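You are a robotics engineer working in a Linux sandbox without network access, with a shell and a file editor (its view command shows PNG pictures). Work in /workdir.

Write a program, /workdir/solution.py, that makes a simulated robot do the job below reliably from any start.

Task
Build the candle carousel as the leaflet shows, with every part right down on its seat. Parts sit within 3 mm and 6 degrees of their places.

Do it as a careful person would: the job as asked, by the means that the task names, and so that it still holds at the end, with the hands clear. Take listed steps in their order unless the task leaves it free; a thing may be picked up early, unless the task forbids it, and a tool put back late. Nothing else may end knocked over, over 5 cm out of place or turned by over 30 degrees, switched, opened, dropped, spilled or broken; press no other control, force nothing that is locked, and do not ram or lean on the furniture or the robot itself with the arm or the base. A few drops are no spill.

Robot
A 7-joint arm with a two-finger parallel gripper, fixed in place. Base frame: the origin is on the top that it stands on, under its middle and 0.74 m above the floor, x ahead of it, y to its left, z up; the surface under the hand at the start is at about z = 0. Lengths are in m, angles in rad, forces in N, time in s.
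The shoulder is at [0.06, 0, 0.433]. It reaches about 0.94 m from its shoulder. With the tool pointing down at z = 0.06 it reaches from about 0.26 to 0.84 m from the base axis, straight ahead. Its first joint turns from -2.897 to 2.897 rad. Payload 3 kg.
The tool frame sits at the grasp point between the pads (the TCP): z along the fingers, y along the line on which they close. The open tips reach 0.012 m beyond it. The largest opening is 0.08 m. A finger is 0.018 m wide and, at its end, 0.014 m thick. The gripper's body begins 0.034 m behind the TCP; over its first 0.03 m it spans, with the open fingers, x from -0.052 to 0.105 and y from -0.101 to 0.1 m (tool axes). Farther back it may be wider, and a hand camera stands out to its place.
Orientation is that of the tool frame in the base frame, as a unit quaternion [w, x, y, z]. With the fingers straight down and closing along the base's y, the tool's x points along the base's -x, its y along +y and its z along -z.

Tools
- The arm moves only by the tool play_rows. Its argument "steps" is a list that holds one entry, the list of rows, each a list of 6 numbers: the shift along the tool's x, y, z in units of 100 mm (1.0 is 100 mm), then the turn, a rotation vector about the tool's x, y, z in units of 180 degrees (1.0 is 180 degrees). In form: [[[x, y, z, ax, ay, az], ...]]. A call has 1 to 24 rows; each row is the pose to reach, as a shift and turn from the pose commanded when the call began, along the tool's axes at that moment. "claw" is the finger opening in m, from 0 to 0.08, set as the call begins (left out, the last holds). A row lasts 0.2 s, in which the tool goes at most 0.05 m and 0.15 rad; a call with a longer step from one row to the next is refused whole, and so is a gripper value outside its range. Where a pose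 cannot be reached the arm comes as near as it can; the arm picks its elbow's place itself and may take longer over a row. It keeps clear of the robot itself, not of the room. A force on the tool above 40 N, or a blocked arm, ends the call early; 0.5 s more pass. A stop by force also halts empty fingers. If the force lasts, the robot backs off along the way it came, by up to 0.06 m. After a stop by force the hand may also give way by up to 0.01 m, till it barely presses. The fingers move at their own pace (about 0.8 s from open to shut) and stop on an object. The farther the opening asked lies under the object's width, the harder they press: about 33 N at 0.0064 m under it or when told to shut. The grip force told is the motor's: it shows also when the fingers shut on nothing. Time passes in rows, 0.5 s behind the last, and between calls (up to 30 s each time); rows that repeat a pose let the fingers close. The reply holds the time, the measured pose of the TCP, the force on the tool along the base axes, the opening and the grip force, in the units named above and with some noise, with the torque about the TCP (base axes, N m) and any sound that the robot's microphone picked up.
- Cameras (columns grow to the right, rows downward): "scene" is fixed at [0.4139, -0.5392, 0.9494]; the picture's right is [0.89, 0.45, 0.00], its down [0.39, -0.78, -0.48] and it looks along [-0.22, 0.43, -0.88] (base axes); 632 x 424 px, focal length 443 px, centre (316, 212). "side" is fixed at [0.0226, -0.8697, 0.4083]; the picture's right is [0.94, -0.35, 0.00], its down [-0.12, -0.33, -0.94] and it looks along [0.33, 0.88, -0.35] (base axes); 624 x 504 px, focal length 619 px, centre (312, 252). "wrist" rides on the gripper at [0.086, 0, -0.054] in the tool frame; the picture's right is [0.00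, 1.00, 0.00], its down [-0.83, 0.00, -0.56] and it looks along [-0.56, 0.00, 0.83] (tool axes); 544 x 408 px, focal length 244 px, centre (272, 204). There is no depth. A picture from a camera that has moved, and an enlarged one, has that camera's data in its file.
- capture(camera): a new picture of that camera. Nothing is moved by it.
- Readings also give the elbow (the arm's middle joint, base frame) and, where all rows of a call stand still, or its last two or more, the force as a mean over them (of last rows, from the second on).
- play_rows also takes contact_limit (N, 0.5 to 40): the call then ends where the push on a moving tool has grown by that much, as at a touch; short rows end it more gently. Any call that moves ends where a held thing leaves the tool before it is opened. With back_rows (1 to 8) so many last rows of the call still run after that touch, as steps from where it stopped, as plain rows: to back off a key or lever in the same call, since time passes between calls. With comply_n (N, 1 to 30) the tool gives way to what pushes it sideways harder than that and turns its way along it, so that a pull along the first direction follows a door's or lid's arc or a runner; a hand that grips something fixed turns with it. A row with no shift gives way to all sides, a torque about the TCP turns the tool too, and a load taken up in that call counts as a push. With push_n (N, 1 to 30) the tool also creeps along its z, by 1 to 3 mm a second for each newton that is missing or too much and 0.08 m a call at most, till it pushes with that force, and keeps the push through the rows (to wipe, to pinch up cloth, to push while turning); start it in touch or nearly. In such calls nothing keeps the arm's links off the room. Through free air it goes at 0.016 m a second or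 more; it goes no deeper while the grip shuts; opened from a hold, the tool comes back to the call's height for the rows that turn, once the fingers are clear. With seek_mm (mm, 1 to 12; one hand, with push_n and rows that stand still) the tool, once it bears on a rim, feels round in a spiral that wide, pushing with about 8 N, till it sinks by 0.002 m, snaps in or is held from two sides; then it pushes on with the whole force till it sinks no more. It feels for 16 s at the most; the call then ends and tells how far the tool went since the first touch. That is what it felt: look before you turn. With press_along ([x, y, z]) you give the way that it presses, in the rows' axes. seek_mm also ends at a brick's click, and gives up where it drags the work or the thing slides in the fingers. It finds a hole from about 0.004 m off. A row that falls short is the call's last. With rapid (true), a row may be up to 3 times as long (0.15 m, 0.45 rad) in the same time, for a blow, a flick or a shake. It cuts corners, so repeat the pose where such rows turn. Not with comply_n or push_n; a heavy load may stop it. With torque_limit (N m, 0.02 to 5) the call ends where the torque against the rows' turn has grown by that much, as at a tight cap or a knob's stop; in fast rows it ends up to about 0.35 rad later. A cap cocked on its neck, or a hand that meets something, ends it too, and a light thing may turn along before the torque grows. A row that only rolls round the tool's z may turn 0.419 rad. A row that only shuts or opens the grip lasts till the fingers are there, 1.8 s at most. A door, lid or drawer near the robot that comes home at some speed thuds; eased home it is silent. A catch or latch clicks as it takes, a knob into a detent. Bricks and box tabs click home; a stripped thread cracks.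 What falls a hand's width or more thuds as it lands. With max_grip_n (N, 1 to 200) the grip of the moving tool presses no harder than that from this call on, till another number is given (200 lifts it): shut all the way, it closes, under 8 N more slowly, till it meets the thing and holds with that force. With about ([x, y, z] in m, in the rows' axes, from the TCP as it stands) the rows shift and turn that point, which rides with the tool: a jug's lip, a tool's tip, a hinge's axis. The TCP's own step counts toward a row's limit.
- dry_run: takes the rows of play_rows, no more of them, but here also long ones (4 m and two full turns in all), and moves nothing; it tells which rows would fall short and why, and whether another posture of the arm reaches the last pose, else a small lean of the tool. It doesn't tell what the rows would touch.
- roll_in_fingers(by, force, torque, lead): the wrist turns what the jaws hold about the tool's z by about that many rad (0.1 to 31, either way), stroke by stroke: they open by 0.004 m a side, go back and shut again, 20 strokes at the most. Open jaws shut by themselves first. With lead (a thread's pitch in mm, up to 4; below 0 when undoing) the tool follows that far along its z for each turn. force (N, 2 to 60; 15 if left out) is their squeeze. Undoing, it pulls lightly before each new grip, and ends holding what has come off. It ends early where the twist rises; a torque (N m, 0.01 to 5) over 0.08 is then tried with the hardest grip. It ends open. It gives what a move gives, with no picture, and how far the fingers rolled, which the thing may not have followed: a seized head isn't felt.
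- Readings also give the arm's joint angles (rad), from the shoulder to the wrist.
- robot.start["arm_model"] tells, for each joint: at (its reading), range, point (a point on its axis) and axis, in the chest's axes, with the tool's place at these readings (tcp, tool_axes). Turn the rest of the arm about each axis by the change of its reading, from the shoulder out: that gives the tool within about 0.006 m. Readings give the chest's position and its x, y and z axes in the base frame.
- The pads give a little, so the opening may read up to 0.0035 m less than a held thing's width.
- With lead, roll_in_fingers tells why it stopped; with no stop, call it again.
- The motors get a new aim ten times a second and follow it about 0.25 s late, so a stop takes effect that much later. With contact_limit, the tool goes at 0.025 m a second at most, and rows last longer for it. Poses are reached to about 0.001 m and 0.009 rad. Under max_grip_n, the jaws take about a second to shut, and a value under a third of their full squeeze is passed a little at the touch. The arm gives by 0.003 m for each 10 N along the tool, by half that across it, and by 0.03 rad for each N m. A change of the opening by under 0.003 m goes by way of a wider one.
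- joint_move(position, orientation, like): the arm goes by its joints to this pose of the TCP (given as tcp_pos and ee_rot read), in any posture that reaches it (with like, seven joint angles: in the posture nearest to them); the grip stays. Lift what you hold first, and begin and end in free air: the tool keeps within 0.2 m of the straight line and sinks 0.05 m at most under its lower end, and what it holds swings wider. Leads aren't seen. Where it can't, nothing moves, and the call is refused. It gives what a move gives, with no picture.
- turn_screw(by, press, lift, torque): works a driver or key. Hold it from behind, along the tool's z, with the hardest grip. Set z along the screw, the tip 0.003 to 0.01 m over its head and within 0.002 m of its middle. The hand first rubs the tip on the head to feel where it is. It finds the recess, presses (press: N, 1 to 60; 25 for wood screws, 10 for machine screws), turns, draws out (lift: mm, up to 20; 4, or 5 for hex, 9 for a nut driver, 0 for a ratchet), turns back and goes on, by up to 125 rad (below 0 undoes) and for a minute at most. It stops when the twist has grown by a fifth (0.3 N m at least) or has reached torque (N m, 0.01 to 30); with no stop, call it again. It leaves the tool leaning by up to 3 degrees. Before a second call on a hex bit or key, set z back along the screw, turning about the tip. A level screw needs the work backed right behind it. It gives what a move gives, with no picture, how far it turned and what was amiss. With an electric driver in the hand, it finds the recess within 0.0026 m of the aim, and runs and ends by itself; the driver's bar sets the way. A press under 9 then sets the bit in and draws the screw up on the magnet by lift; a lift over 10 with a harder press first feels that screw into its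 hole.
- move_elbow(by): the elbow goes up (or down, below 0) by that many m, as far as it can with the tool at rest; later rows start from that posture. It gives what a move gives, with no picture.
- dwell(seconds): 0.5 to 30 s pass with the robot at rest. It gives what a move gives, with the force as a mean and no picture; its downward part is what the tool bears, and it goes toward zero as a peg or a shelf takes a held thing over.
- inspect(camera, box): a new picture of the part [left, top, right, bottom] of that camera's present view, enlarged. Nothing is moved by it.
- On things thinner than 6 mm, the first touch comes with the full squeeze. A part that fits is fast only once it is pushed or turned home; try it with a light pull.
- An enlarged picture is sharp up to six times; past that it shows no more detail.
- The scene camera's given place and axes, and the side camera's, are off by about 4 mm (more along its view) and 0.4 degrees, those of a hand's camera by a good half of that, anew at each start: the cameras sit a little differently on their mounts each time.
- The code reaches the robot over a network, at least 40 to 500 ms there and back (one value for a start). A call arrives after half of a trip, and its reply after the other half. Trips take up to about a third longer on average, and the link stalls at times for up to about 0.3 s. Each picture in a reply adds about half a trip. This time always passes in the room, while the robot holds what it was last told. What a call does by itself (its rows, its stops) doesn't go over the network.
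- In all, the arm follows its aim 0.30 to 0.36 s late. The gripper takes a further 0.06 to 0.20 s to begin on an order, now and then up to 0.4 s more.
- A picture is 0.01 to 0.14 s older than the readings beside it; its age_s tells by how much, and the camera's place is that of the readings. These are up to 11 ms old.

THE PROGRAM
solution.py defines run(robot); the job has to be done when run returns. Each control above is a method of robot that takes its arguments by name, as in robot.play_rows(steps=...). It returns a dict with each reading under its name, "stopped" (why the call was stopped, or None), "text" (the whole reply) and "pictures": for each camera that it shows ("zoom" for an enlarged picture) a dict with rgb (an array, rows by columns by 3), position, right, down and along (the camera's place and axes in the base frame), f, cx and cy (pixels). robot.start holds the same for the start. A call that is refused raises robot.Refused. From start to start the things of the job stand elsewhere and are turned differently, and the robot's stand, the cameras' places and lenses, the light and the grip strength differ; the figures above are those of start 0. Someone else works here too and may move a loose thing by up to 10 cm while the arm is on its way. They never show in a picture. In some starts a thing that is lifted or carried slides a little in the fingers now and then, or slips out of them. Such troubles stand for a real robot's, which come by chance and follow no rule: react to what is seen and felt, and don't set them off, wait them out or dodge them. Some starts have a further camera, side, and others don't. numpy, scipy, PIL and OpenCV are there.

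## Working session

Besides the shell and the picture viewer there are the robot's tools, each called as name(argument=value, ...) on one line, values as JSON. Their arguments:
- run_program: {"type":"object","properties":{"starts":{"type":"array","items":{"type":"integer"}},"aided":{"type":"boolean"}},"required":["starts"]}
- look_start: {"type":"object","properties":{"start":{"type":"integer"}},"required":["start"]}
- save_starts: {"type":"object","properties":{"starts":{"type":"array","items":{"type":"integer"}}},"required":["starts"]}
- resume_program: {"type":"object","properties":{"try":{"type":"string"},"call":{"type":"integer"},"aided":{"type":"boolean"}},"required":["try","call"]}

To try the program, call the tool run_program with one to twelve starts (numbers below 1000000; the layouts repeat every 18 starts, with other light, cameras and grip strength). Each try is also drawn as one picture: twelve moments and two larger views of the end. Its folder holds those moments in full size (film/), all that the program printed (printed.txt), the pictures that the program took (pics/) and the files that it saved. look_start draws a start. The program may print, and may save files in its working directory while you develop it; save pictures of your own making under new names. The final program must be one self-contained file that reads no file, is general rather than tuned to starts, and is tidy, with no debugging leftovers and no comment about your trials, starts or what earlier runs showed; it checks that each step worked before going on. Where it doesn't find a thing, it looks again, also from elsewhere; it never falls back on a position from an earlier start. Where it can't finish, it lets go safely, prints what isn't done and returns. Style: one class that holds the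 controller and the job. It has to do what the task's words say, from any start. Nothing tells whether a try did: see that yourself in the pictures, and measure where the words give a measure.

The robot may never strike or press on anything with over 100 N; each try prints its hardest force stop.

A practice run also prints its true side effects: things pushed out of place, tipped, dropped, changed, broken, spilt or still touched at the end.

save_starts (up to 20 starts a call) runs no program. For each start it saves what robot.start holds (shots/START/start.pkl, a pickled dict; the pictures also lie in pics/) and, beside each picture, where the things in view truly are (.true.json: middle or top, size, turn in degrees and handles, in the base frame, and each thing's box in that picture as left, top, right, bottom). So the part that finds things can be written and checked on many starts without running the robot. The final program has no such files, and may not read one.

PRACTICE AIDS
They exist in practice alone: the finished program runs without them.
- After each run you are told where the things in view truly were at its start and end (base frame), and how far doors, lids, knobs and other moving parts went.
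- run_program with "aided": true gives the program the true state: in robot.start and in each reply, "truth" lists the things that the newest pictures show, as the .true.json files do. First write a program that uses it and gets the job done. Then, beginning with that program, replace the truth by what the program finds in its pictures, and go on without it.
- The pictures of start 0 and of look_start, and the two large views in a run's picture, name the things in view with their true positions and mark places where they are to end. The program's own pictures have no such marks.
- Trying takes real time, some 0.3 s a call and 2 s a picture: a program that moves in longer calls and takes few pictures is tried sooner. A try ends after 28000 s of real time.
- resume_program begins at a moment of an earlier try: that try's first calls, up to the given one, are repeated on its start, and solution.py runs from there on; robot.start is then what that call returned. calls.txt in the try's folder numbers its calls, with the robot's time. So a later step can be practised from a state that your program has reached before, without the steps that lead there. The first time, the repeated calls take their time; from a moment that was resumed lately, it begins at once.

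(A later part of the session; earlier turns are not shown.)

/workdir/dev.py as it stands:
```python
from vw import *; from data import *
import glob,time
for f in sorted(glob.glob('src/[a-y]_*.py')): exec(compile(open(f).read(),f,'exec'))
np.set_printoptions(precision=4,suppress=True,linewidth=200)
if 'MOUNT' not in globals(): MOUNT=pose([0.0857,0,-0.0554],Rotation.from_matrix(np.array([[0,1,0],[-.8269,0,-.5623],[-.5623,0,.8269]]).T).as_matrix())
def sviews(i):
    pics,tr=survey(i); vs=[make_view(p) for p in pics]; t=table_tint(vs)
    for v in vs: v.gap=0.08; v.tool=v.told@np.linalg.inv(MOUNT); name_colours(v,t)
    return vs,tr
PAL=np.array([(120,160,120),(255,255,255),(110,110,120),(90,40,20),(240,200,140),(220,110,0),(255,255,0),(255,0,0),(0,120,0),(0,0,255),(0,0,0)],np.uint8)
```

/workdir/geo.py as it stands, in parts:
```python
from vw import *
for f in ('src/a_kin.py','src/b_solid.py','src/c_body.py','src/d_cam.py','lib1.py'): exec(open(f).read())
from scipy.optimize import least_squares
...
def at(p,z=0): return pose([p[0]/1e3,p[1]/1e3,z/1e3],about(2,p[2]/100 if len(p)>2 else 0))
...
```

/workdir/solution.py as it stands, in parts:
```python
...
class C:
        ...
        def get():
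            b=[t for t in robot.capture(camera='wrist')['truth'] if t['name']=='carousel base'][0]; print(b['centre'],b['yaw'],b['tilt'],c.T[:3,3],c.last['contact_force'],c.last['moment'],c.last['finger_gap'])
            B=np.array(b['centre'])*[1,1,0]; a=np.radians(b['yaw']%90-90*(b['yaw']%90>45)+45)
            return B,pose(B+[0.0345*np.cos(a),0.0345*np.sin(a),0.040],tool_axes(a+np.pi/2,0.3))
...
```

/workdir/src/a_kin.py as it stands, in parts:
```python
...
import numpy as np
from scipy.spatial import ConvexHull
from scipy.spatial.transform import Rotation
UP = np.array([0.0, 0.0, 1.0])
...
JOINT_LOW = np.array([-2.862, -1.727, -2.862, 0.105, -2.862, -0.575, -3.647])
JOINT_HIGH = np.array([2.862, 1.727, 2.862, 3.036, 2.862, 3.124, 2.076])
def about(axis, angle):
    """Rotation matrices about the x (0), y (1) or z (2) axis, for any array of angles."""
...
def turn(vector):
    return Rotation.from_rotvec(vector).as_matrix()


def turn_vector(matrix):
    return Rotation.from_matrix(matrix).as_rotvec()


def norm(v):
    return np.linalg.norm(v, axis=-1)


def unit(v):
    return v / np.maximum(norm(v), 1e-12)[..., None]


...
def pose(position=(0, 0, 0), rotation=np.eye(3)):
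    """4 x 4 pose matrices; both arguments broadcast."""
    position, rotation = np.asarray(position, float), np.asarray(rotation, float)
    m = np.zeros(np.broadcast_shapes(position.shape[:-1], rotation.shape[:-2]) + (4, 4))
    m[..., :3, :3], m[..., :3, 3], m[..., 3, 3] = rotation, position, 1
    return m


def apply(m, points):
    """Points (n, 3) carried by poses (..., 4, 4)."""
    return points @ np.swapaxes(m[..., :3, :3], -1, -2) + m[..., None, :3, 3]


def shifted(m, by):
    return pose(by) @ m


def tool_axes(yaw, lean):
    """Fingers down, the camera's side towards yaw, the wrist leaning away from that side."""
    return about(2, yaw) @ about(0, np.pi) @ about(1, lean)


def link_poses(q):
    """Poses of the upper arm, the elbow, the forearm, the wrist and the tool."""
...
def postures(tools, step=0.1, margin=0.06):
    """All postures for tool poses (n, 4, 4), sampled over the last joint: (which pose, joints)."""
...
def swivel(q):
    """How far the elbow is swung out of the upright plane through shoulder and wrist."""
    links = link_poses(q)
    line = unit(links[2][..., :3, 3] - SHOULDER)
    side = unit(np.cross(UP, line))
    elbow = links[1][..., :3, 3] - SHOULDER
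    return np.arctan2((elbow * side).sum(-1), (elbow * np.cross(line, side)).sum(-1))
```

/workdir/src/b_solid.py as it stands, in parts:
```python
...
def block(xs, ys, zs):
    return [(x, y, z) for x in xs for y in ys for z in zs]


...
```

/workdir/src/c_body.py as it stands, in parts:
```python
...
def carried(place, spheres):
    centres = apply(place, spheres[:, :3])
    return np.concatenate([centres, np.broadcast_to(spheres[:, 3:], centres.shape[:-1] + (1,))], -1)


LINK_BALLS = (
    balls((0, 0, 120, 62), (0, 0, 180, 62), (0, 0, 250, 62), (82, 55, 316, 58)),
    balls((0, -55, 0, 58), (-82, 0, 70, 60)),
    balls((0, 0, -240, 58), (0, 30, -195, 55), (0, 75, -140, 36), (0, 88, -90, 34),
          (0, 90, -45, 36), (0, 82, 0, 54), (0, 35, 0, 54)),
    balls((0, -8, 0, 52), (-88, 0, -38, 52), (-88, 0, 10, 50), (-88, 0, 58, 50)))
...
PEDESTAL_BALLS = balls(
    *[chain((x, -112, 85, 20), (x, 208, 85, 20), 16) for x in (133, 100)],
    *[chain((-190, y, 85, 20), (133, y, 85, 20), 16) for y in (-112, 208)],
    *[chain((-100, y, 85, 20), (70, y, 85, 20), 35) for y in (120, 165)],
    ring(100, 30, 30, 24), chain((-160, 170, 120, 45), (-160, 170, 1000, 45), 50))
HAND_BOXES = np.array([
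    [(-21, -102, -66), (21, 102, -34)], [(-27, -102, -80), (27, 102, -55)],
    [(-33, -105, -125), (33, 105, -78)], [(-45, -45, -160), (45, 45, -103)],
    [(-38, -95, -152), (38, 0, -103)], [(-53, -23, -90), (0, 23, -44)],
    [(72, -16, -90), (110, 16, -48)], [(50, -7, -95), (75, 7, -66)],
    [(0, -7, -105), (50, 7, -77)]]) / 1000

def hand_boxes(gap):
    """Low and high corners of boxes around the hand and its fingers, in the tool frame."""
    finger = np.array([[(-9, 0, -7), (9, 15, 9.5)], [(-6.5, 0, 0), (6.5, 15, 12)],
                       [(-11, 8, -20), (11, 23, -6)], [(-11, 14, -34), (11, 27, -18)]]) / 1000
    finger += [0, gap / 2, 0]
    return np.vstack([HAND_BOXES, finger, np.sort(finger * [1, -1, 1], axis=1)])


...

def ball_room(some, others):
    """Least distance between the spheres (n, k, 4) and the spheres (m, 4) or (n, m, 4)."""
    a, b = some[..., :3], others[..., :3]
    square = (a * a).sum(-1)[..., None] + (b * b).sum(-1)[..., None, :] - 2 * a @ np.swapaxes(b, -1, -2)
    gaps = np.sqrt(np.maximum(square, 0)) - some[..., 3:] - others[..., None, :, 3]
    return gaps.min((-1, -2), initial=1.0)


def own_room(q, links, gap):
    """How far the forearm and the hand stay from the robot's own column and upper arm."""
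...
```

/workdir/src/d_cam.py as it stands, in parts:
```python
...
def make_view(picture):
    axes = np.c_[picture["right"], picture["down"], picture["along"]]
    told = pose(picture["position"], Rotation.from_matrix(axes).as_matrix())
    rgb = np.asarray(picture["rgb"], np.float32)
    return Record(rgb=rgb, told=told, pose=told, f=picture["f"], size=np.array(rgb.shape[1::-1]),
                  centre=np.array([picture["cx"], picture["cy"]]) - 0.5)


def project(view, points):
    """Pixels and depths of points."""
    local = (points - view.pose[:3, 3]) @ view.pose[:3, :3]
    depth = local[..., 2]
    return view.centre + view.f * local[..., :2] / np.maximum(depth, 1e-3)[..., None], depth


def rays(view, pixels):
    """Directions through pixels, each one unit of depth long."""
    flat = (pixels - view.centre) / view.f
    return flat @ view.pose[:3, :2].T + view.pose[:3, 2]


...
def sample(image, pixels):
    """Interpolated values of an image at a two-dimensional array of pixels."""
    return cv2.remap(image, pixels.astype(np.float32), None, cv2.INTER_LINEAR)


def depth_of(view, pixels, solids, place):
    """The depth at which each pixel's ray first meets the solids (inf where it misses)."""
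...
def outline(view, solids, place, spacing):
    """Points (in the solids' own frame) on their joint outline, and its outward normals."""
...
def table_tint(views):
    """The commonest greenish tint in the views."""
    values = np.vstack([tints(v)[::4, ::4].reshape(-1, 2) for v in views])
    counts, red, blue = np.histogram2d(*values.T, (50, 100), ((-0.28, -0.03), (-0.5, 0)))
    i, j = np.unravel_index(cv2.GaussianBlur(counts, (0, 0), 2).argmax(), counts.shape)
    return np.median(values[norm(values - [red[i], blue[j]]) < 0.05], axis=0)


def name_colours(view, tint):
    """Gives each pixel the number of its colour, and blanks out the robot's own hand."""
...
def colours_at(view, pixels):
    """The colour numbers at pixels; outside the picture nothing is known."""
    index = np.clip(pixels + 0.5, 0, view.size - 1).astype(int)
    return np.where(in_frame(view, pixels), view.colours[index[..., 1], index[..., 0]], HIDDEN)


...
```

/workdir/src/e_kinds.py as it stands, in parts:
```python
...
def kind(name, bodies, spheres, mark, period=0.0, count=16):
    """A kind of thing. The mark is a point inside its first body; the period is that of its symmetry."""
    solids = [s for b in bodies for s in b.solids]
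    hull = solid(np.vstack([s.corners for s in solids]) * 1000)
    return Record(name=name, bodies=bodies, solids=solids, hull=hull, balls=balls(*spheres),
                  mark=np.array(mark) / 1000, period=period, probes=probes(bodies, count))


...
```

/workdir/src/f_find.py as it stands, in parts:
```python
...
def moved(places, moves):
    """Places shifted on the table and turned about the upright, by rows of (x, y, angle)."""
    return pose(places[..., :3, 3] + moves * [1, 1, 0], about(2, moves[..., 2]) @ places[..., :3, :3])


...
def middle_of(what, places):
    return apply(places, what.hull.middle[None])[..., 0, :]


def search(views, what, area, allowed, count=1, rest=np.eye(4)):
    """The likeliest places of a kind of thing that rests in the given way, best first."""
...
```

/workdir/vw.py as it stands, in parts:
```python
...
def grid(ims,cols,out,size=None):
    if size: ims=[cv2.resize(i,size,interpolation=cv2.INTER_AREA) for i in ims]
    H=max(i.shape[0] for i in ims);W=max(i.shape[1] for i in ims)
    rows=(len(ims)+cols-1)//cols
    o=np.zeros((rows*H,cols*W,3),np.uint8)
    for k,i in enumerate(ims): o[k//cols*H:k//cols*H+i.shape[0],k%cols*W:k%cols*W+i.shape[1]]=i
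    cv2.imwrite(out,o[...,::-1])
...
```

```bash
cd /workdir && cp t.py t_find.py && cat >> src/a_kin.py <<'E'


def jacobian(q):
    """How the tool shifts (rows 0-2) and turns (rows 3-5) with each joint, for postures (n, 7)."""
    upper, elbow, forearm, wrist, tool = link_poses(q)
    axes = np.stack([np.broadcast_to(UP, (len(q), 3)), about(2, q[:, 0])[:, :, 1], upper[:, :3, 2],
                     upper[:, :3, 1], elbow[:, :3, 2], forearm[:, :3, 1], wrist[:, :3, 2]], 1)
    points = np.stack([link[:, :3, 3] for link in (upper, upper, upper, elbow, wrist, wrist, tool)], 1)
    return np.concatenate([np.cross(axes, points[:, 6:] - points), axes], -1).swapaxes(1, 2)


def follow(q, tool):
    """The postures nearest to q (n, 7) that bring the tool to a pose close by."""
    for _ in range(3):
        now = link_poses(q)[4]
        error = np.c_[tool[..., :3, 3] - now[:, :3, 3],
                      turn_vector(tool[..., :3, :3] @ now[:, :3, :3].swapaxes(1, 2))]
        q = q + (np.linalg.pinv(jacobian(q)) @ error[..., None])[..., 0]
    return q


def joint_room(q):
    return np.minimum(q - JOINT_LOW, JOINT_HIGH - q)


def awkwardness(q):
    """A cost for a swung-out elbow, a twisted upper arm and joints near their limits."""
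    tight = np.maximum(1 - joint_room(q) / 0.3, 0)
    return 0.5 * swivel(q) ** 2 + 0.08 * q[..., 2] ** 2 + 0.02 * q[..., 4] ** 2 + 2 * (tight ** 2).sum(-1)
E
python - <<'E'
s=open('src/c_body.py').read()
a=s.index("def hand_boxes"); b=s.index("def ball_room")
s=s[:a]+'''FINGER_BOXES = np.array([[(-9, 0, -7), (9, 15, 9.5)], [(-6.5, 0, 0), (6.5, 15, 12)],
                         [(-11, 8, -20), (11, 23, -6)], [(-11, 14, -34), (11, 27, -18)]]) / 1000
# The fingers may come this much nearer to things than the rest of the hand.
BOX_ALLOWANCE = np.repeat([0, 0.005], [len(HAND_BOXES), 2 * len(FINGER_BOXES)])
FAR = 0.04


def hand_boxes(gap):
    """Low and high corners of boxes around the hand and its fingers, in the tool frame."""
    finger = FINGER_BOXES + [0, gap / 2, 0]
    return np.vstack([HAND_BOXES, finger, np.sort(finger * [1, -1, 1], axis=1)])


def hand_room(tools, spheres, gap):
    """Distance (up to FAR) from the hand at poses (n, 4, 4) to spheres (m, 4) or (n, m, 4)."""
    local = (spheres[..., :3] - tools[:, None, :3, 3]) @ tools[:, :3, :3]
    radius = np.broadcast_to(spheres[..., 3], local.shape[:2])
    boxes = hand_boxes(gap)
    outside = np.maximum(boxes[:, 0].min(0) - local, local - boxes[:, 1].max(0)).max(-1)
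    which, near = np.nonzero(outside - radius < FAR)
    local, radius = local[which, near].T.astype(np.float32, order="C"), radius[which, near]
    distance, room = np.full(len(radius), np.inf), np.full(len(tools), FAR)
    for (low, high), allowance in zip(boxes[..., None].astype(np.float32), BOX_ALLOWANCE):
        beyond = np.maximum(np.maximum(low - local, local - high), 0)
        distance = np.minimum(distance, np.sqrt((beyond * beyond).sum(0)) + allowance)
    np.minimum.at(room, which, distance - radius)
    return room


'''+s[b:]
s=s.replace("/ 1000\n\n\nFINGER_BOXES","/ 1000\nFINGER_BOXES")
open('src/c_body.py','w').write(s)
E
cat > src/g_plan.py <<'E'


# ---------------------------------------------------------------- planning moves
# A scene holds the spheres to keep clear of, the table's extent, the finger gap and the
# spheres of the load (in the tool frame).

def near_balls(spheres, points, reach):
    points = points.reshape(-1, 3)
    outside = np.maximum(points.min(0) - spheres[:, :3], spheres[:, :3] - points.max(0))
    return spheres[norm(np.maximum(outside, 0)) - spheres[:, 3] < reach]


def wall_room(points, scene):
    """Distance to the table top, the walls behind it and to its left, and the furniture to its right."""
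    x, y, z = np.moveaxis(points[..., :3], -1, 0)
    (_, right), (back, left) = scene.extent
    return np.minimum.reduce([z, back - 0.01 - x, left - 0.01 - y, np.maximum(y - right + 0.03, z - 0.3)])


def tool_room(tools, scene):
    """Room around the hand at poses (n, 4, 4)."""
    corners = np.vstack([block(*box.T) for box in hand_boxes(scene.gap)])
    walls = (wall_room(apply(tools, corners), scene) + np.repeat(BOX_ALLOWANCE, 8)).min(1)
    middles = apply(tools, np.array([[0.01, 0, -0.08]]))
    return np.minimum(walls, hand_room(tools, near_balls(scene.balls, middles, 0.13 + FAR), scene.gap))


def spheres_room(spheres, scene):
    """Room around groups of spheres (n, k, 4)."""
    if not spheres.size:
        return np.full(len(spheres), FAR)
    others = near_balls(scene.balls, spheres[..., :3], spheres[..., 3].max() + FAR)
    return np.minimum(ball_room(spheres, others), (wall_room(spheres, scene) - spheres[..., 3]).min(1))


def arm_room(q, scene):
    """Room around the arm in postures (n, 7), the robot's own body included."""
    links = link_poses(q)
    spheres = np.concatenate([carried(*pair) for pair in zip(links, LINK_BALLS)], 1)
    return np.minimum(spheres_room(spheres, scene), own_room(q, links, scene.gap))


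def whole_room(q, scene):
    tools = link_poses(q)[4]
    return np.minimum.reduce([tool_room(tools, scene), arm_room(q, scene),
                              spheres_room(carried(tools, scene.load), scene)])


def tightness(room, least, ample):
    """A cost that is nil with ample room and endless with less than the least."""
    return np.where(room < least, np.inf, 4 * np.maximum((ample - room) / (ample - least), 0) ** 2)


def plan_stroke(end, rise, away, scene):
    """The way out from a tool pose: straight up by rise, then away until the arm can travel."""
    back = -end[:3, 2]
    entry, best = shifted(end, rise * UP), Record(cost=np.inf)
    for way in unit(np.array([UP, UP + back, back, back * [1, 1, 0.2]])):
        shifts = np.vstack([np.linspace(0, rise, 2 + int(rise / 0.015))[:, None] * UP,
                            rise * UP + np.linspace(0, away, 2 + int(away / 0.012))[1:, None] * way])
        tools = shifted(end, shifts)
        hand, load = tool_room(tools, scene), spheres_room(carried(tools, scene.load), scene)
        cost = (tightness(hand.min(), 0.004, 0.016) + tightness(min(hand[-1], load[-1]), 0.006, 0.025)
                + tightness(load[norm(shifts - rise * UP) * (shifts[:, 2] > rise) > 0.01].min(initial=1),
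                            0.002, 0.006))
        if cost < best.cost - 0.02:
            best = Record(cost=cost, tools=tools, end=end, entry=entry, hover=tools[-1])
    q = postures(end[None], 0.04, 0.04)[1]
    if np.isinf(best.cost) or not len(q):
        return Record(cost=np.inf)
    q = q[np.argsort(awkwardness(q) + tightness(arm_room(q, scene), 0.006, 0.03))[:12]]
    path = [q]
    for tool in best.tools[:0:-2][::-1]:
        path.append(follow(path[-1], tool))
    path = np.stack(path, 1)
    flat = path.reshape(-1, 7)
    ease = np.linalg.svd(jacobian(flat) * np.repeat([[1], [0.3]], 3, 0), compute_uv=False)[:, -1]
    cost = (awkwardness(flat) + tightness(arm_room(flat, scene), 0.006, 0.03) + tightness(ease, 0.02, 0.07)
            + np.where(joint_room(flat).min(1) < 0.035, np.inf, 0)).reshape(len(q), -1).max(1)
    best.cost, best.q = best.cost + cost.min(), path[cost.argmin(), -1]
    return best


def stroke_options(ends, rise, away, scene, extra=0.0):
    """Tool poses (grips, variants, 4, 4) with a low guess of what a stroke to each of them costs."""
    flat = ends.reshape(-1, 4, 4)
    cost = np.concatenate([tightness(tool_room(flat[i:i + 48], scene), 0.004, 0.016)
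                           for i in range(0, len(flat), 48)])
    roomy, posture = np.flatnonzero(np.isfinite(cost)), np.full(len(flat), np.inf)
    if len(roomy):
        index, q = postures(flat[roomy], 0.12, 0.04)
        np.minimum.at(posture, roomy[index], awkwardness(q))
    extra = np.broadcast_to(extra, ends.shape[:2])
    return Record(ends=ends, rise=rise, away=away, scene=scene, extra=extra, strokes={},
                  cost=(cost + posture).reshape(extra.shape) + extra)


def choose(*options):
    """The grip whose strokes cost least in all, as (grip number, strokes), or None."""
    while True:
        total = sum(o.cost.min(1) for o in options)
        grip = total.argmin()
        if np.isinf(total[grip]):
            return None
        keys = [(grip, o.cost[grip].argmin()) for o in options]
        unsure = [(o, key) for o, key in zip(options, keys) if key not in o.strokes]
        if not unsure:
            return grip, [o.strokes[key] for o, key in zip(options, keys)]
        o, key = unsure[-1]
        o.strokes[key] = plan_stroke(o.ends[key], o.rise, o.away, o.scene)
        o.strokes[key].variant = key[1]
        o.cost += 0.01
        for known, stroke in o.strokes.items():
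            o.cost[known] = stroke.cost + o.extra[known]


def joint_line(a, b, step=0.015):
    """Postures on the straight way from a to b, so close that nothing moves much more than the step."""
    corners = np.array(block((-0.05, 0.1), (-0.1, 0.1), (-0.2, 0.1)))
    track = apply(link_poses(np.linspace(a, b, 7))[4], corners)
    return np.linspace(a, b, 3 + int(norm(np.diff(track, axis=0)).max(1).sum() / step))


def plan_route(start, goal, scene, upright=None):
    """Postures to pass between start and goal, or None. upright (tool axes) should keep pointing up."""
    ends = np.array([start, goal])
    end_room, end_tools = whole_room(ends, scene), link_poses(ends)[4]
    random, nodes, judged = np.random.default_rng(1), ends, {}

    def fine(q):
        tools = link_poses(q)[4]
        gone = norm(tools[:, None, :3, 3] - end_tools[:, :3, 3])
        wanted = np.minimum((np.minimum(end_room - 0.003, 0.02) + 0.15 * gone).min(1), 0.03)
        good = whole_room(q, scene) > wanted
        return good if upright is None else good & (tools[:, 2, :3] @ upright > 0.8)

    def clear(i, j):
        if (i, j) not in judged:
            line = joint_line(nodes[i], nodes[j])
            judged[i, j] = all(fine(part).all() for part in (line[1::4], line))
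        return judged[i, j]

    if clear(0, 1):
        return [goal]
    for spread in (0.12, 0.25, 0.4, 0.7, 1.2):
        q = start + np.clip(random.uniform(-0.4, 1.4, (160, 1)), 0, 1) * (goal - start)
        q = np.clip(q + random.normal(0, spread, q.shape), JOINT_LOW + 0.08, JOINT_HIGH - 0.08)
        nodes = np.vstack([nodes, q[fine(q)][:50]])
        tips = link_poses(nodes)[4][:, :3, 3]
        lengths = 0.3 + norm(nodes[:, None] - nodes) ** 1.2 + 3 * norm(tips[:, None] - tips)
        for _ in range(50):
            for (i, j), good in judged.items():
                if not good:
                    lengths[i, j] = lengths[j, i] = 0
            before, chain_of = dijkstra(lengths, indices=0, return_predecessors=True)[1], [1]
            while chain_of[0] > 0:
                chain_of.insert(0, before[chain_of[0]])
            if chain_of[0] < 0:
                break
            if all(clear(i, j) for i, j in zip(chain_of, chain_of[1:])):
                return list(nodes[chain_of[1:]])
    return None
E
sed -i 's/^from scipy.spatial import ConvexHull/from scipy.sparse.csgraph import dijkstra\nfrom scipy.spatial import ConvexHull/' src/a_kin.py
cat > src/h_grips.py <<'E'


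# ---------------------------------------------------------------- grips and seats

PAD_MIDDLE = 0.00275
LEANS = np.radians([-60, -45, -35, -26, -18, -10, 0, 10, 20, 30, 40, 48, 55, 62, 70, 78])


def spins(count, period=2 * np.pi):
    return pose(rotation=about(2, np.arange(count) * period / count))


def set_grips(what, spots, turns=np.eye(4)[None]):
    """Lists a kind's grips, from spots (x, height of the pads' middle, width, cost) and turns about its axis."""
    tools, widths, costs = [], [], []
    for x, height, width, cost in spots:
        for lean in LEANS:
            axes = tool_axes(0.0, lean)
            tool = pose(np.array([x, 0, height]) / 1000 - PAD_MIDDLE * axes[:, 2], axes)
            if hand_room(tool[None], what.balls, width / 1000 + 0.008)[0] > 0.003:
                tools.append(tool)
                widths.append(width / 1000)
                costs.append(cost + 0.15 * lean ** 2 + 1.5 * min(lean, 0) ** 2)
    what.grips = (turns @ np.array(tools)[:, None]).reshape(-1, 4, 4)
    what.widths, what.grip_costs = np.repeat(widths, len(turns)), np.repeat(costs, len(turns))


set_grips(TURNTABLE, [(0, 160, 5, 0), (0, 140, 5, 0.1)], spins(12, np.pi))
set_grips(GNOME, [(0, 19, 27, 0), (0, 24, 27, 0.4)])
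set_grips(TREE, [(0, 16, 29, 0.2), (0, 31, 24, 0)])
set_grips(PILLAR, [(0, 82, 16, 0), (0, 101, 18.6, 0.2)])
set_grips(CROSS, [(-36, 11, 22, 0), (-36, 13, 22, 0.3), (-44, 11, 22, 0.3)])
set_grips(CUP, [(0, 29, 20, 0)])
set_grips(CANDLE, [(0, 52, 14, 0), (0, 40, 14, 0), (0, 30, 14, 0.1)])
set_grips(FAN, [(0, 46, 24, 0)], spins(2, np.pi / 5))
E
cat > t_feas.py <<'E'
from dev import *
import sys
W=pickle.load(open('worlds.pkl','rb'))
KN={k.name:k for k in (BASE,RACK,TURNTABLE,FAN,CROSS,GNOME,TREE,CUP,LEAFLET,PILLAR,CANDLE)}
mm=lambda p,yaw=0: pose(np.array(p)/1000,about(2,yaw))
def world(i):
    th=[(KN[n],T) for n,T in W[i]['things']]; R=[T for k,T in th if k is RACK][0]
    return th+[(PILLAR,R@mm(p)) for p in RACK_PEGS]+[(CANDLE,R@mm(p)) for p in RACK_SOCKETS]
def scene(i,th,gap,load=np.zeros((0,4))): return Record(balls=np.vstack([PEDESTAL_BALLS]+[carried(T,k.balls) for k,T in th]),extent=W[i]['area'],gap=gap,load=load)
def seats(B,ty=0):
    T=B@mm((0,0,26),ty)
    return [(TURNTABLE,T,.018,2),(GNOME,T@mm(FIGURE_PEGS[0]),.015,24),(TREE,T@mm(FIGURE_PEGS[1]),.015,24)]+[(PILLAR,B@mm(p),.018,24) for p in WOODEN_PEGS]+[(CROSS,B@mm((0,0,139),np.pi/4),.067,4)]+[(CUP,B@mm(p),.014,24) for p in BRASS_PINS]+[(CANDLE,B@mm(p+[0,0,16]),.018,24) for p in BRASS_PINS]+[(FAN,B@mm((0,0,175)),.031,10)]
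def leanof(T): return np.degrees(np.arctan2(T[2,0],-T[2,2]))
def study(i,x,y,yaw,pick=True):
    th=[t for t in world(i) if t[0] is not BASE]; B=mm((x,y,0),np.radians(yaw)); done=[(BASE,B)]; s=''
    th=[(k,T if k is not CUP or norm((T-B)[:2,3])>0.14 else shifted(B,[-0.3,-0.42-B[1,3]*.5,0])) for k,T in th]
    for k,G,rise,n in seats(B):
        j=[j for j,t in enumerate(th) if t[0] is k][-1]; P0=th.pop(j)[1]
        sc=scene(i,th+done,k.widths.max()+0.008); t0=time.time()
        o=[stroke_options(G@spins(n)@k.grips[:,None],rise,0.045 if k not in(FAN,CROSS) else .015,sc,k.grip_costs[:,None])]
        if pick: o.append(stroke_options(P0@spins(n)@k.grips[:,None],0.02,0.035,scene(i,th+done,k.widths.max()+0.014)))
        r=choose(*o); done.append((k,G))
        s+=' '+k.name.split()[-1][:2]+(':XX' if r is None else ':'+'/'.join('%.1f'%st.cost for st in r[1])+'@%.0f'%leanof(r[1][0].end))
    return s
if __name__=='__main__':
    for k in KN.values():
        if hasattr(k,'grips'): print(k.name,len(k.grips))
    for i,x,y,yaw in ((0,275,70,60),(0,340,70,59),(0,365,70,58),(0,365,110,65),(1,360,0,45),(17,259,393,-4)):
        t0=time.time(); print(i,x,y,yaw,study(i,x,y,yaw),'t%.0f'%(time.time()-t0))
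E
python t_feas.py
```

```text
turntable 324
fan wheel 20
top cross 28
gnome 17
fir tree 24
candle cup 16
pillar 24
candle 33
0 275 70 60  tu:0.0/0.0@48 gn:3.8/0.0@48 tr:2.2/0.0@20 pi:0.0/0.0@40 pi:4.2/0.0@-10 pi:0.0/0.0@40 pi:0.0/0.0@40 cr:0.1/2.4@30 cu:0.0/0.0@40 cu:XX cu:XX cu:0.0/0.0@-18 ca:0.0/0.0@30 ca:XX ca:XX ca:0.0/0.0@30 wh:0.0/0.0@48 t3
0 340 70 59  tu:0.0/0.0@48 gn:1.5/2.1@55 tr:2.3/0.0@20 pi:0.0/0.0@40 pi:0.1/0.0@70 pi:0.0/0.0@40 pi:0.0/0.0@40 cr:0.0/2.2@20 cu:0.0/0.0@48 cu:2.8/0.0@-18 cu:0.1/0.0@48 cu:0.5/0.1@-26 ca:0.0/0.0@55 ca:0.5/0.0@30 ca:0.1/0.0@62 ca:0.0/0.0@30 wh:0.0/0.0@30 t3
0 365 70 58  tu:0.0/0.0@48 gn:1.5/2.1@55 tr:2.2/0.0@20 pi:0.0/0.0@40 pi:0.4/0.0@40 pi:0.0/0.0@40 pi:0.0/0.0@40 cr:0.0/2.2@20 cu:0.0/0.0@48 cu:0.6/0.0@-18 cu:0.3/0.0@48 cu:XX ca:0.0/0.2@55 ca:0.3/0.0@55 ca:0.1/0.0@55 ca:0.0/0.0@30 wh:0.0/0.0@20 t3
0 365 110 65  tu:0.0/0.0@48 gn:3.8/0.0@48 tr:2.1/0.0@20 pi:0.0/0.0@40 pi:0.4/0.0@40 pi:0.0/0.0@40 pi:0.0/0.0@40 cr:0.0/2.2@20 cu:0.0/0.0@48 cu:0.6/0.0@-26 cu:0.0/0.0@48 cu:2.2/2.0@-35 ca:0.0/0.8@55 ca:0.5/0.2@48 ca:0.1/0.0@55 ca:0.0/0.0@30 wh:0.0/0.0@20 t3
1 360 0 45  tu:0.0/0.0@40 gn:1.5/2.1@55 tr:2.4/0.0@20 pi:0.0/0.0@40 pi:0.4/0.0@40 pi:0.0/0.0@40 pi:0.0/0.0@40 cr:XX cu:0.0/0.0@40 cu:0.7/0.0@40 cu:0.1/0.0@48 cu:1.2/0.0@-10 ca:0.0/0.0@55 ca:0.0/0.0@62 ca:0.1/0.0@55 ca:0.0/0.0@30 wh:0.0/0.0@30 t3
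17 259 393 -4  tu:0.0/0.0@48 gn:1.6/2.7@55 tr:1.8/0.2@20 pi:0.0/0.0@40 pi:0.0/0.0@40 pi:0.1/0.0@40 pi:0.0/0.0@40 cr:0.0/1.9@10 cu:0.0/0.0@40 cu:1.2/2.3@-10 cu:0.0/0.0@48 cu:0.1/0.0@48 ca:0.0/0.0@30 ca:0.0/0.0@30 ca:0.1/0.0@30 ca:0.1/0.0@30 wh:0.0/0.0@20 t2
```

```bash
cd /workdir && cat > src/i_fit.py <<'E'


# ---------------------------------------------------------------- fitting outlines

def make_thing(what, place):
    """A thing of some kind. It keeps the height and tilt at which it rests until it is moved."""
    return Record(kind=what, pose=place, rest=place, host=None, seat=None)


def levelled(thing):
    """The thing's pose, put back to the height and tilt at which it rests."""
    change = thing.pose[:3, :3] @ thing.rest[:3, :3].T
    shift = middle_of(thing.kind, thing.pose)
    place = moved(thing.rest, np.array([0, 0, np.arctan2(change[1, 0], change[0, 0])]))
    return shifted(place, (shift - middle_of(thing.kind, place)) * [1, 1, 0])


def nearest_depth(view, pixels, things):
    """The depth at which each pixel's ray first meets one of the things."""
    depth, ways = np.full(len(pixels), np.inf), unit(rays(view, pixels))
    for thing in things:
        to = middle_of(thing.kind, thing.pose) - view.pose[:3, 3]
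        if (to @ to - (ways @ to) ** 2 < thing.kind.hull.radius ** 2).any():
            depth = np.minimum(depth, depth_of(view, pixels, thing.kind.solids, thing.pose))
    return depth


def open_outline(view, what, part, place, others):
    """The points and normals of the outline of one body of a thing that nothing hides."""
    scale = view.f / norm(middle_of(what, place) - view.pose[:3, 3])
    points, normals = outline(view, part.solids, place, np.clip(part.solids[0].radius * scale / 20, 1.5, 7))
    pixels, depth = project(view, apply(place, points))
    siblings = [s for b in what.bodies if b is not part for s in b.solids]
    keep = np.ones(len(points), bool)
    for side in (-1, 1):
        beside = pixels + side * (2 + 0.0005 * scale) * normals
        front = np.minimum(nearest_depth(view, beside, others), depth_of(view, beside, siblings, place))
        keep &= (front > depth - 0.002 - 4 / scale) & (colours_at(view, beside) != HIDDEN)
    return points[keep], normals[keep]


def edge_offsets(view, pixels, normals, colour, reach):
    """How far along each normal the edge of a patch of the colour lies, and how distinct it is."""
    step = max(0.5, reach / 16)
    inset = int(np.ceil(2.5 / step))
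    count = int(reach / step) + inset + 3
    offsets = np.arange(-count, count + 1) * step
    line = pixels[:, None] + offsets[:, None] * normals[:, None]
    image = cv2.GaussianBlur(view.rgb, (0, 0), max(0.7, 0.6 * step))
    aside = normals[:, None, ::-1] * [1, -1]
    rgb = sum(sample(image, line + k * aside) for k in (-1, 0, 1)) / 3
    slope = np.gradient(np.log(rgb + 12), axis=1)
    light = slope.mean(-1)
    contrast = np.sqrt(norm(slope - light[..., None]) ** 2 + 0.06 * light ** 2) / min(step, 1)
    colours = colours_at(view, line)
    match, known = MATCH[colour, colours], colours != HIDDEN
    merit = contrast * (0.15 + np.roll(match, inset, 1)) * (1 - 0.75 * np.roll(match, -inset, 1))
    merit *= np.roll(known, inset, 1) & np.roll(known, -inset, 1) & (abs(offsets) <= reach)
    best = (merit * np.exp(-0.7 * (offsets / reach) ** 2)).argmax(1)
    rows, around = np.arange(len(best))[:, None], np.maximum(best, 3)[:, None] + np.arange(-3, 4)
    steep = norm(np.gradient(rgb, axis=1))[rows, around]
    steep = np.maximum(steep - 0.4 * steep.max(1, keepdims=True), 1e-9)
    return (steep * offsets[around]).sum(1) / steep.sum(1), np.minimum(merit[rows[:, 0], best] / 0.012, 1) ** 2


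def trace(views, what, place, others, reach):
    """Pairs the outline of a thing with the edges seen within reach (m) of it."""
    traces = []
    for view in views:
        for part in what.bodies:
            points, normals = open_outline(view, what, part, place, others)
            if len(points) > 5:
                pixels, depth = project(view, apply(place, points))
                scale = view.f / np.median(depth)
                span = max(2.0, reach * scale)
                offsets, trust = edge_offsets(view, pixels, normals, part.colour, span)
                traces.append(Record(view=view, points=points, normals=normals, trust=trust, span=span,
                                     edges=pixels + offsets[:, None] * normals, noise=0.35 + 0.00008 * scale))
    return traces


def twist(six):
    return pose(six[:3], turn(six[3:]))


def misfit(t, place, frames):
    """How far a trace's edges lie outside the outline, and how that changes with twists in the frames."""
    points = apply(place, t.points)
    pixels, depth = project(t.view, points)
    inward = ((pixels - t.view.centre) * t.normals).sum(1) / t.view.f
    pull = np.c_[t.normals, -inward] @ t.view.pose[:3, :3].T * (t.view.f / depth)[:, None]
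    slopes = [v @ f[:3, :3] for f in frames for v in (pull, np.cross(points - f[:3, 3], pull))]
    return ((t.edges - pixels) * t.normals).sum(1), np.hstack(slopes)


def fit(views, what, place, others, play, reaches, frame=None, camera_play=1e-7):
    """Fits a thing's outline to the views.

    play tells how far the thing is expected to be shifted and turned, along the axes of the frame
    (by default the room's, at the thing's middle). With camera_play, the camera's seat on the hand
    is corrected too. The result holds the pose, the share of the visible outline that was found,
    the number of visible outline points, and the camera's correction.
    """
    frame = pose(middle_of(what, place)) if frame is None else frame
    local, seats = np.linalg.inv(frame) @ place, [v.pose for v in views]
    stiffness = np.diag(np.r_[play, np.broadcast_to(camera_play, 6)] ** -2.0)
    state, traces, normal = np.zeros(12), [], stiffness
    for reach in reaches:
        traces = trace(views, what, place, others, reach)
        for sharpness in (1.5, 3, 5, 6, 6):
            normal, pull = stiffness.copy(), -stiffness @ state
            for t in traces:
                miss, slopes = misfit(t, place, (frame @ twist(state[:6]), t.view.pose))
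                slopes[:, 6:] *= -1
                weight = t.trust * min(1, 16 / len(miss)) / t.noise ** 2
                weight = weight / (1 + (miss / max(t.span / sharpness, t.noise)) ** 2) ** 2
                normal += slopes.T @ (slopes * weight[:, None])
                pull += slopes.T @ (miss * weight)
            state += np.linalg.solve(normal, pull)
            place = frame @ twist(state[:6]) @ local
            for view, seat in zip(views, seats):
                view.pose = seat @ twist(state[6:])
    hits = np.concatenate([[]] + [(t.trust > 0.1) & (abs(misfit(t, place, [frame])[0]) < 2.5 * t.noise)
                                  for t in traces])
    return Record(pose=place, found=hits.sum() / max(len(hits), 1), visible=len(hits),
                  camera=twist(state[6:]), doubt=np.sqrt(np.diag(np.linalg.inv(normal)))[:6])
E
cat >> dev.py <<'E'
def T_of(o):
    q=o['ee_rot']; return pose(o['tcp_pos'],Rotation.from_quat([q[1],q[2],q[3],q[0]]).as_matrix())
def V(run,n,tint=None):
    o=pickle.load(open(f'runs/{run}/{n}.pkl','rb')); v=make_view(list(o['pictures'].values())[0]); v.tool=v.told@np.linalg.inv(MOUNT); v.gap=o['reading']['finger_gap']; v.name=n; v.truth=o.get('truth',[])
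    if tint is not None: name_colours(v,tint)
    return v
def overlay(v,what,place,others=(),reach=0.0006,gain=1.3):
    im=np.clip(v.rgb*gain,0,255).astype(np.uint8)
    for t in trace([v],what,place,others,reach):
        for a in project(v,apply(place,t.points))[0]: im[int(round(a[1])),int(round(a[0]))]=(255,255,255)
        miss=misfit(t,place,[place])[0]
        for a,m,w in zip(t.edges,miss,t.trust):
            if abs(m)>2.5*t.noise or w<0.1: cv2.circle(im,(int(round(a[0])),int(round(a[1]))),1,(255,0,255) if w>=0.1 else (0,255,255),-1)
    return im
E
cat > t.py <<'E'
from dev import *
run='007_start0'
tint=table_tint([V(run,n+'_h_w') for n in ('cup','tree','gnome','tt')]); print(tint)
ims=[]
for n,K in (('cup',CUP),('tree',TREE),('gnome',GNOME),('tt',TURNTABLE),('pillar',PILLAR),('fan',FAN)):
    w,z=V(run,n+'_g_w',tint),V(run,n+'_g',tint)
    T=pose([*w.tool[:2,3],0.012 if K is PILLAR else 0]); t0=time.time()
    F=search([w],K,(T[:2,3]-.05,T[:2,3]+.05),lambda p:np.ones(len(p),bool),rest=pose(T[:3,3]*UP))
    F=sorted(F,key=lambda f:norm((f.pose-T)[:3,3])*10-f.score)
    r=fit([w,z],K,F[0].pose,[],[.01,.01,.001,.005,.005,.3],(.005,.002,.0006))
    held=np.linalg.inv(w.tool)@r.pose
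    print(n,'score %.2f'%F[0].score,((F[0].pose-r.pose)[:3,3]*1e3).round(1),(r.pose[:3,3]*1e3).round(1),'found %.2f %d'%(r.found,r.visible),(r.doubt*1e3).round(2),'t%.2f'%(time.time()-t0))
    ims.append(overlay(z,K,r.pose))
    for s in 'gh':
        w,z=V(run,f'{n}_{s}_w',tint),V(run,f'{n}_{s}',tint)
        r=fit([w,z],K,w.tool@held,[],[.003,.001,.003,.03,.1,.03],(.005,.002,.0006),w.tool)
        d=np.linalg.inv(w.tool)@r.pose
        print('   ',s,((d-held)[:3,3]*1e3).round(2),(turn_vector(d[:3,:3]@held[:3,:3].T)*1e3).round(1),'found %.2f %d'%(r.found,r.visible),(r.doubt*1e3).round(2))
    ims.append(overlay(z,K,r.pose))
grid(ims,4,'v/a.png')
E
python t.py
```

```text
[-0.1029 -0.2125]
cup score 0.81 [ 3.8 -2.3 -0. ] [ 274.1 -431.4    0. ] found 0.25 235 [  0.81   0.95   0.88   4.98   4.95 170.71] t0.03
    g [3.75 0.39 1.06] [ 3.8 54.9  6.6] found 0.19 238 [ 2.09  0.48  1.57 19.08 48.84 27.55]
    h [5.66 0.47 0.62] [  3.4 119.9   6.2] found 0.13 263 [ 2.08  0.48  1.08 19.   64.03 27.54]
tree score 0.79 [-1.  -4.3 -0.3] [218.4 506.2   0.3] found 1.00 300 [ 0.18  0.37  0.27  4.37  2.74 98.19] t0.03
    g [-0.14  0.01  0.23] [-0.5  8.8 -0.1] found 1.00 304 [ 0.44  0.04  0.23  2.31 10.79 29.5 ]
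    h [-0.24  1.89  1.09] [-71.6  10.   -0.4] found 0.99 292 [ 0.58  0.06  0.29  2.34 14.38 29.53]
gnome score 0.80 [ 0.1 -5.9  1.1] [ 50.4 364.7  -1.1] found 0.84 320 [  0.07   0.25   0.22   3.77   2.12 116.16] t0.05
    g [ 0.65  0.06 -1.21] [ -2.3 -25.9  -2.1] found 0.91 314 [ 0.27  0.06  0.21  1.76  4.16 29.17]
    h [ 0.77 -0.03  0.01] [  3.  -37.6   0.2] found 0.97 172 [ 0.46  0.08  0.37  2.64  7.2  29.7 ]
tt score 0.56 [-1.8  3.4  0.8] [ 194.9 -161.2   -0.8] found 0.76 149 [ 0.36  0.37  0.56  4.9   4.87 46.49] t0.08
    g [-0.28 -0.01  0.33] [ 1.5  0.1 -0.9] found 0.76 151 [ 2.22  0.91  1.63 16.88 18.02 19.64]
    h [-0.21 -0.37  0.37] [5.9 8.8 3.7] found 0.73 213 [ 0.41  0.15  0.24 14.28  2.16 17.01]
pillar score 0.78 [-3.1  0.3  0.4] [366.6 278.7  11.6] found 0.73 447 [ 0.8   0.12  0.54  1.67  4.69 40.21] t0.03
    g [-5.64 -0.08 -0.39] [ -0.2 -11.5  -1.9] found 0.90 430 [ 0.83  0.14  1.28  1.23 11.11 29.51]
    h [-4.46 -0.13 -2.45] [  1.  -17.6  -0.5] found 0.97 432 [ 0.88  0.15  0.44  1.35  7.81 29.48]
fan score 0.54 [-0.8  0.   0.6] [ 355.9 -242.9   -0.6] found 0.97 1121 [0.08 0.08 0.09 1.98 1.95 1.27] t0.08
    g [-0.01  0.01  0.01] [-0.6 -0.2 -0.2] found 0.97 1122 [0.13 0.08 0.09 1.98 2.3  1.31]
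    h [-0.22 -0.02 -0.04] [ 2.5 -3.5  1. ] found 0.97 1118 [0.13 0.09 0.09 1.98 2.24 1.39]
```

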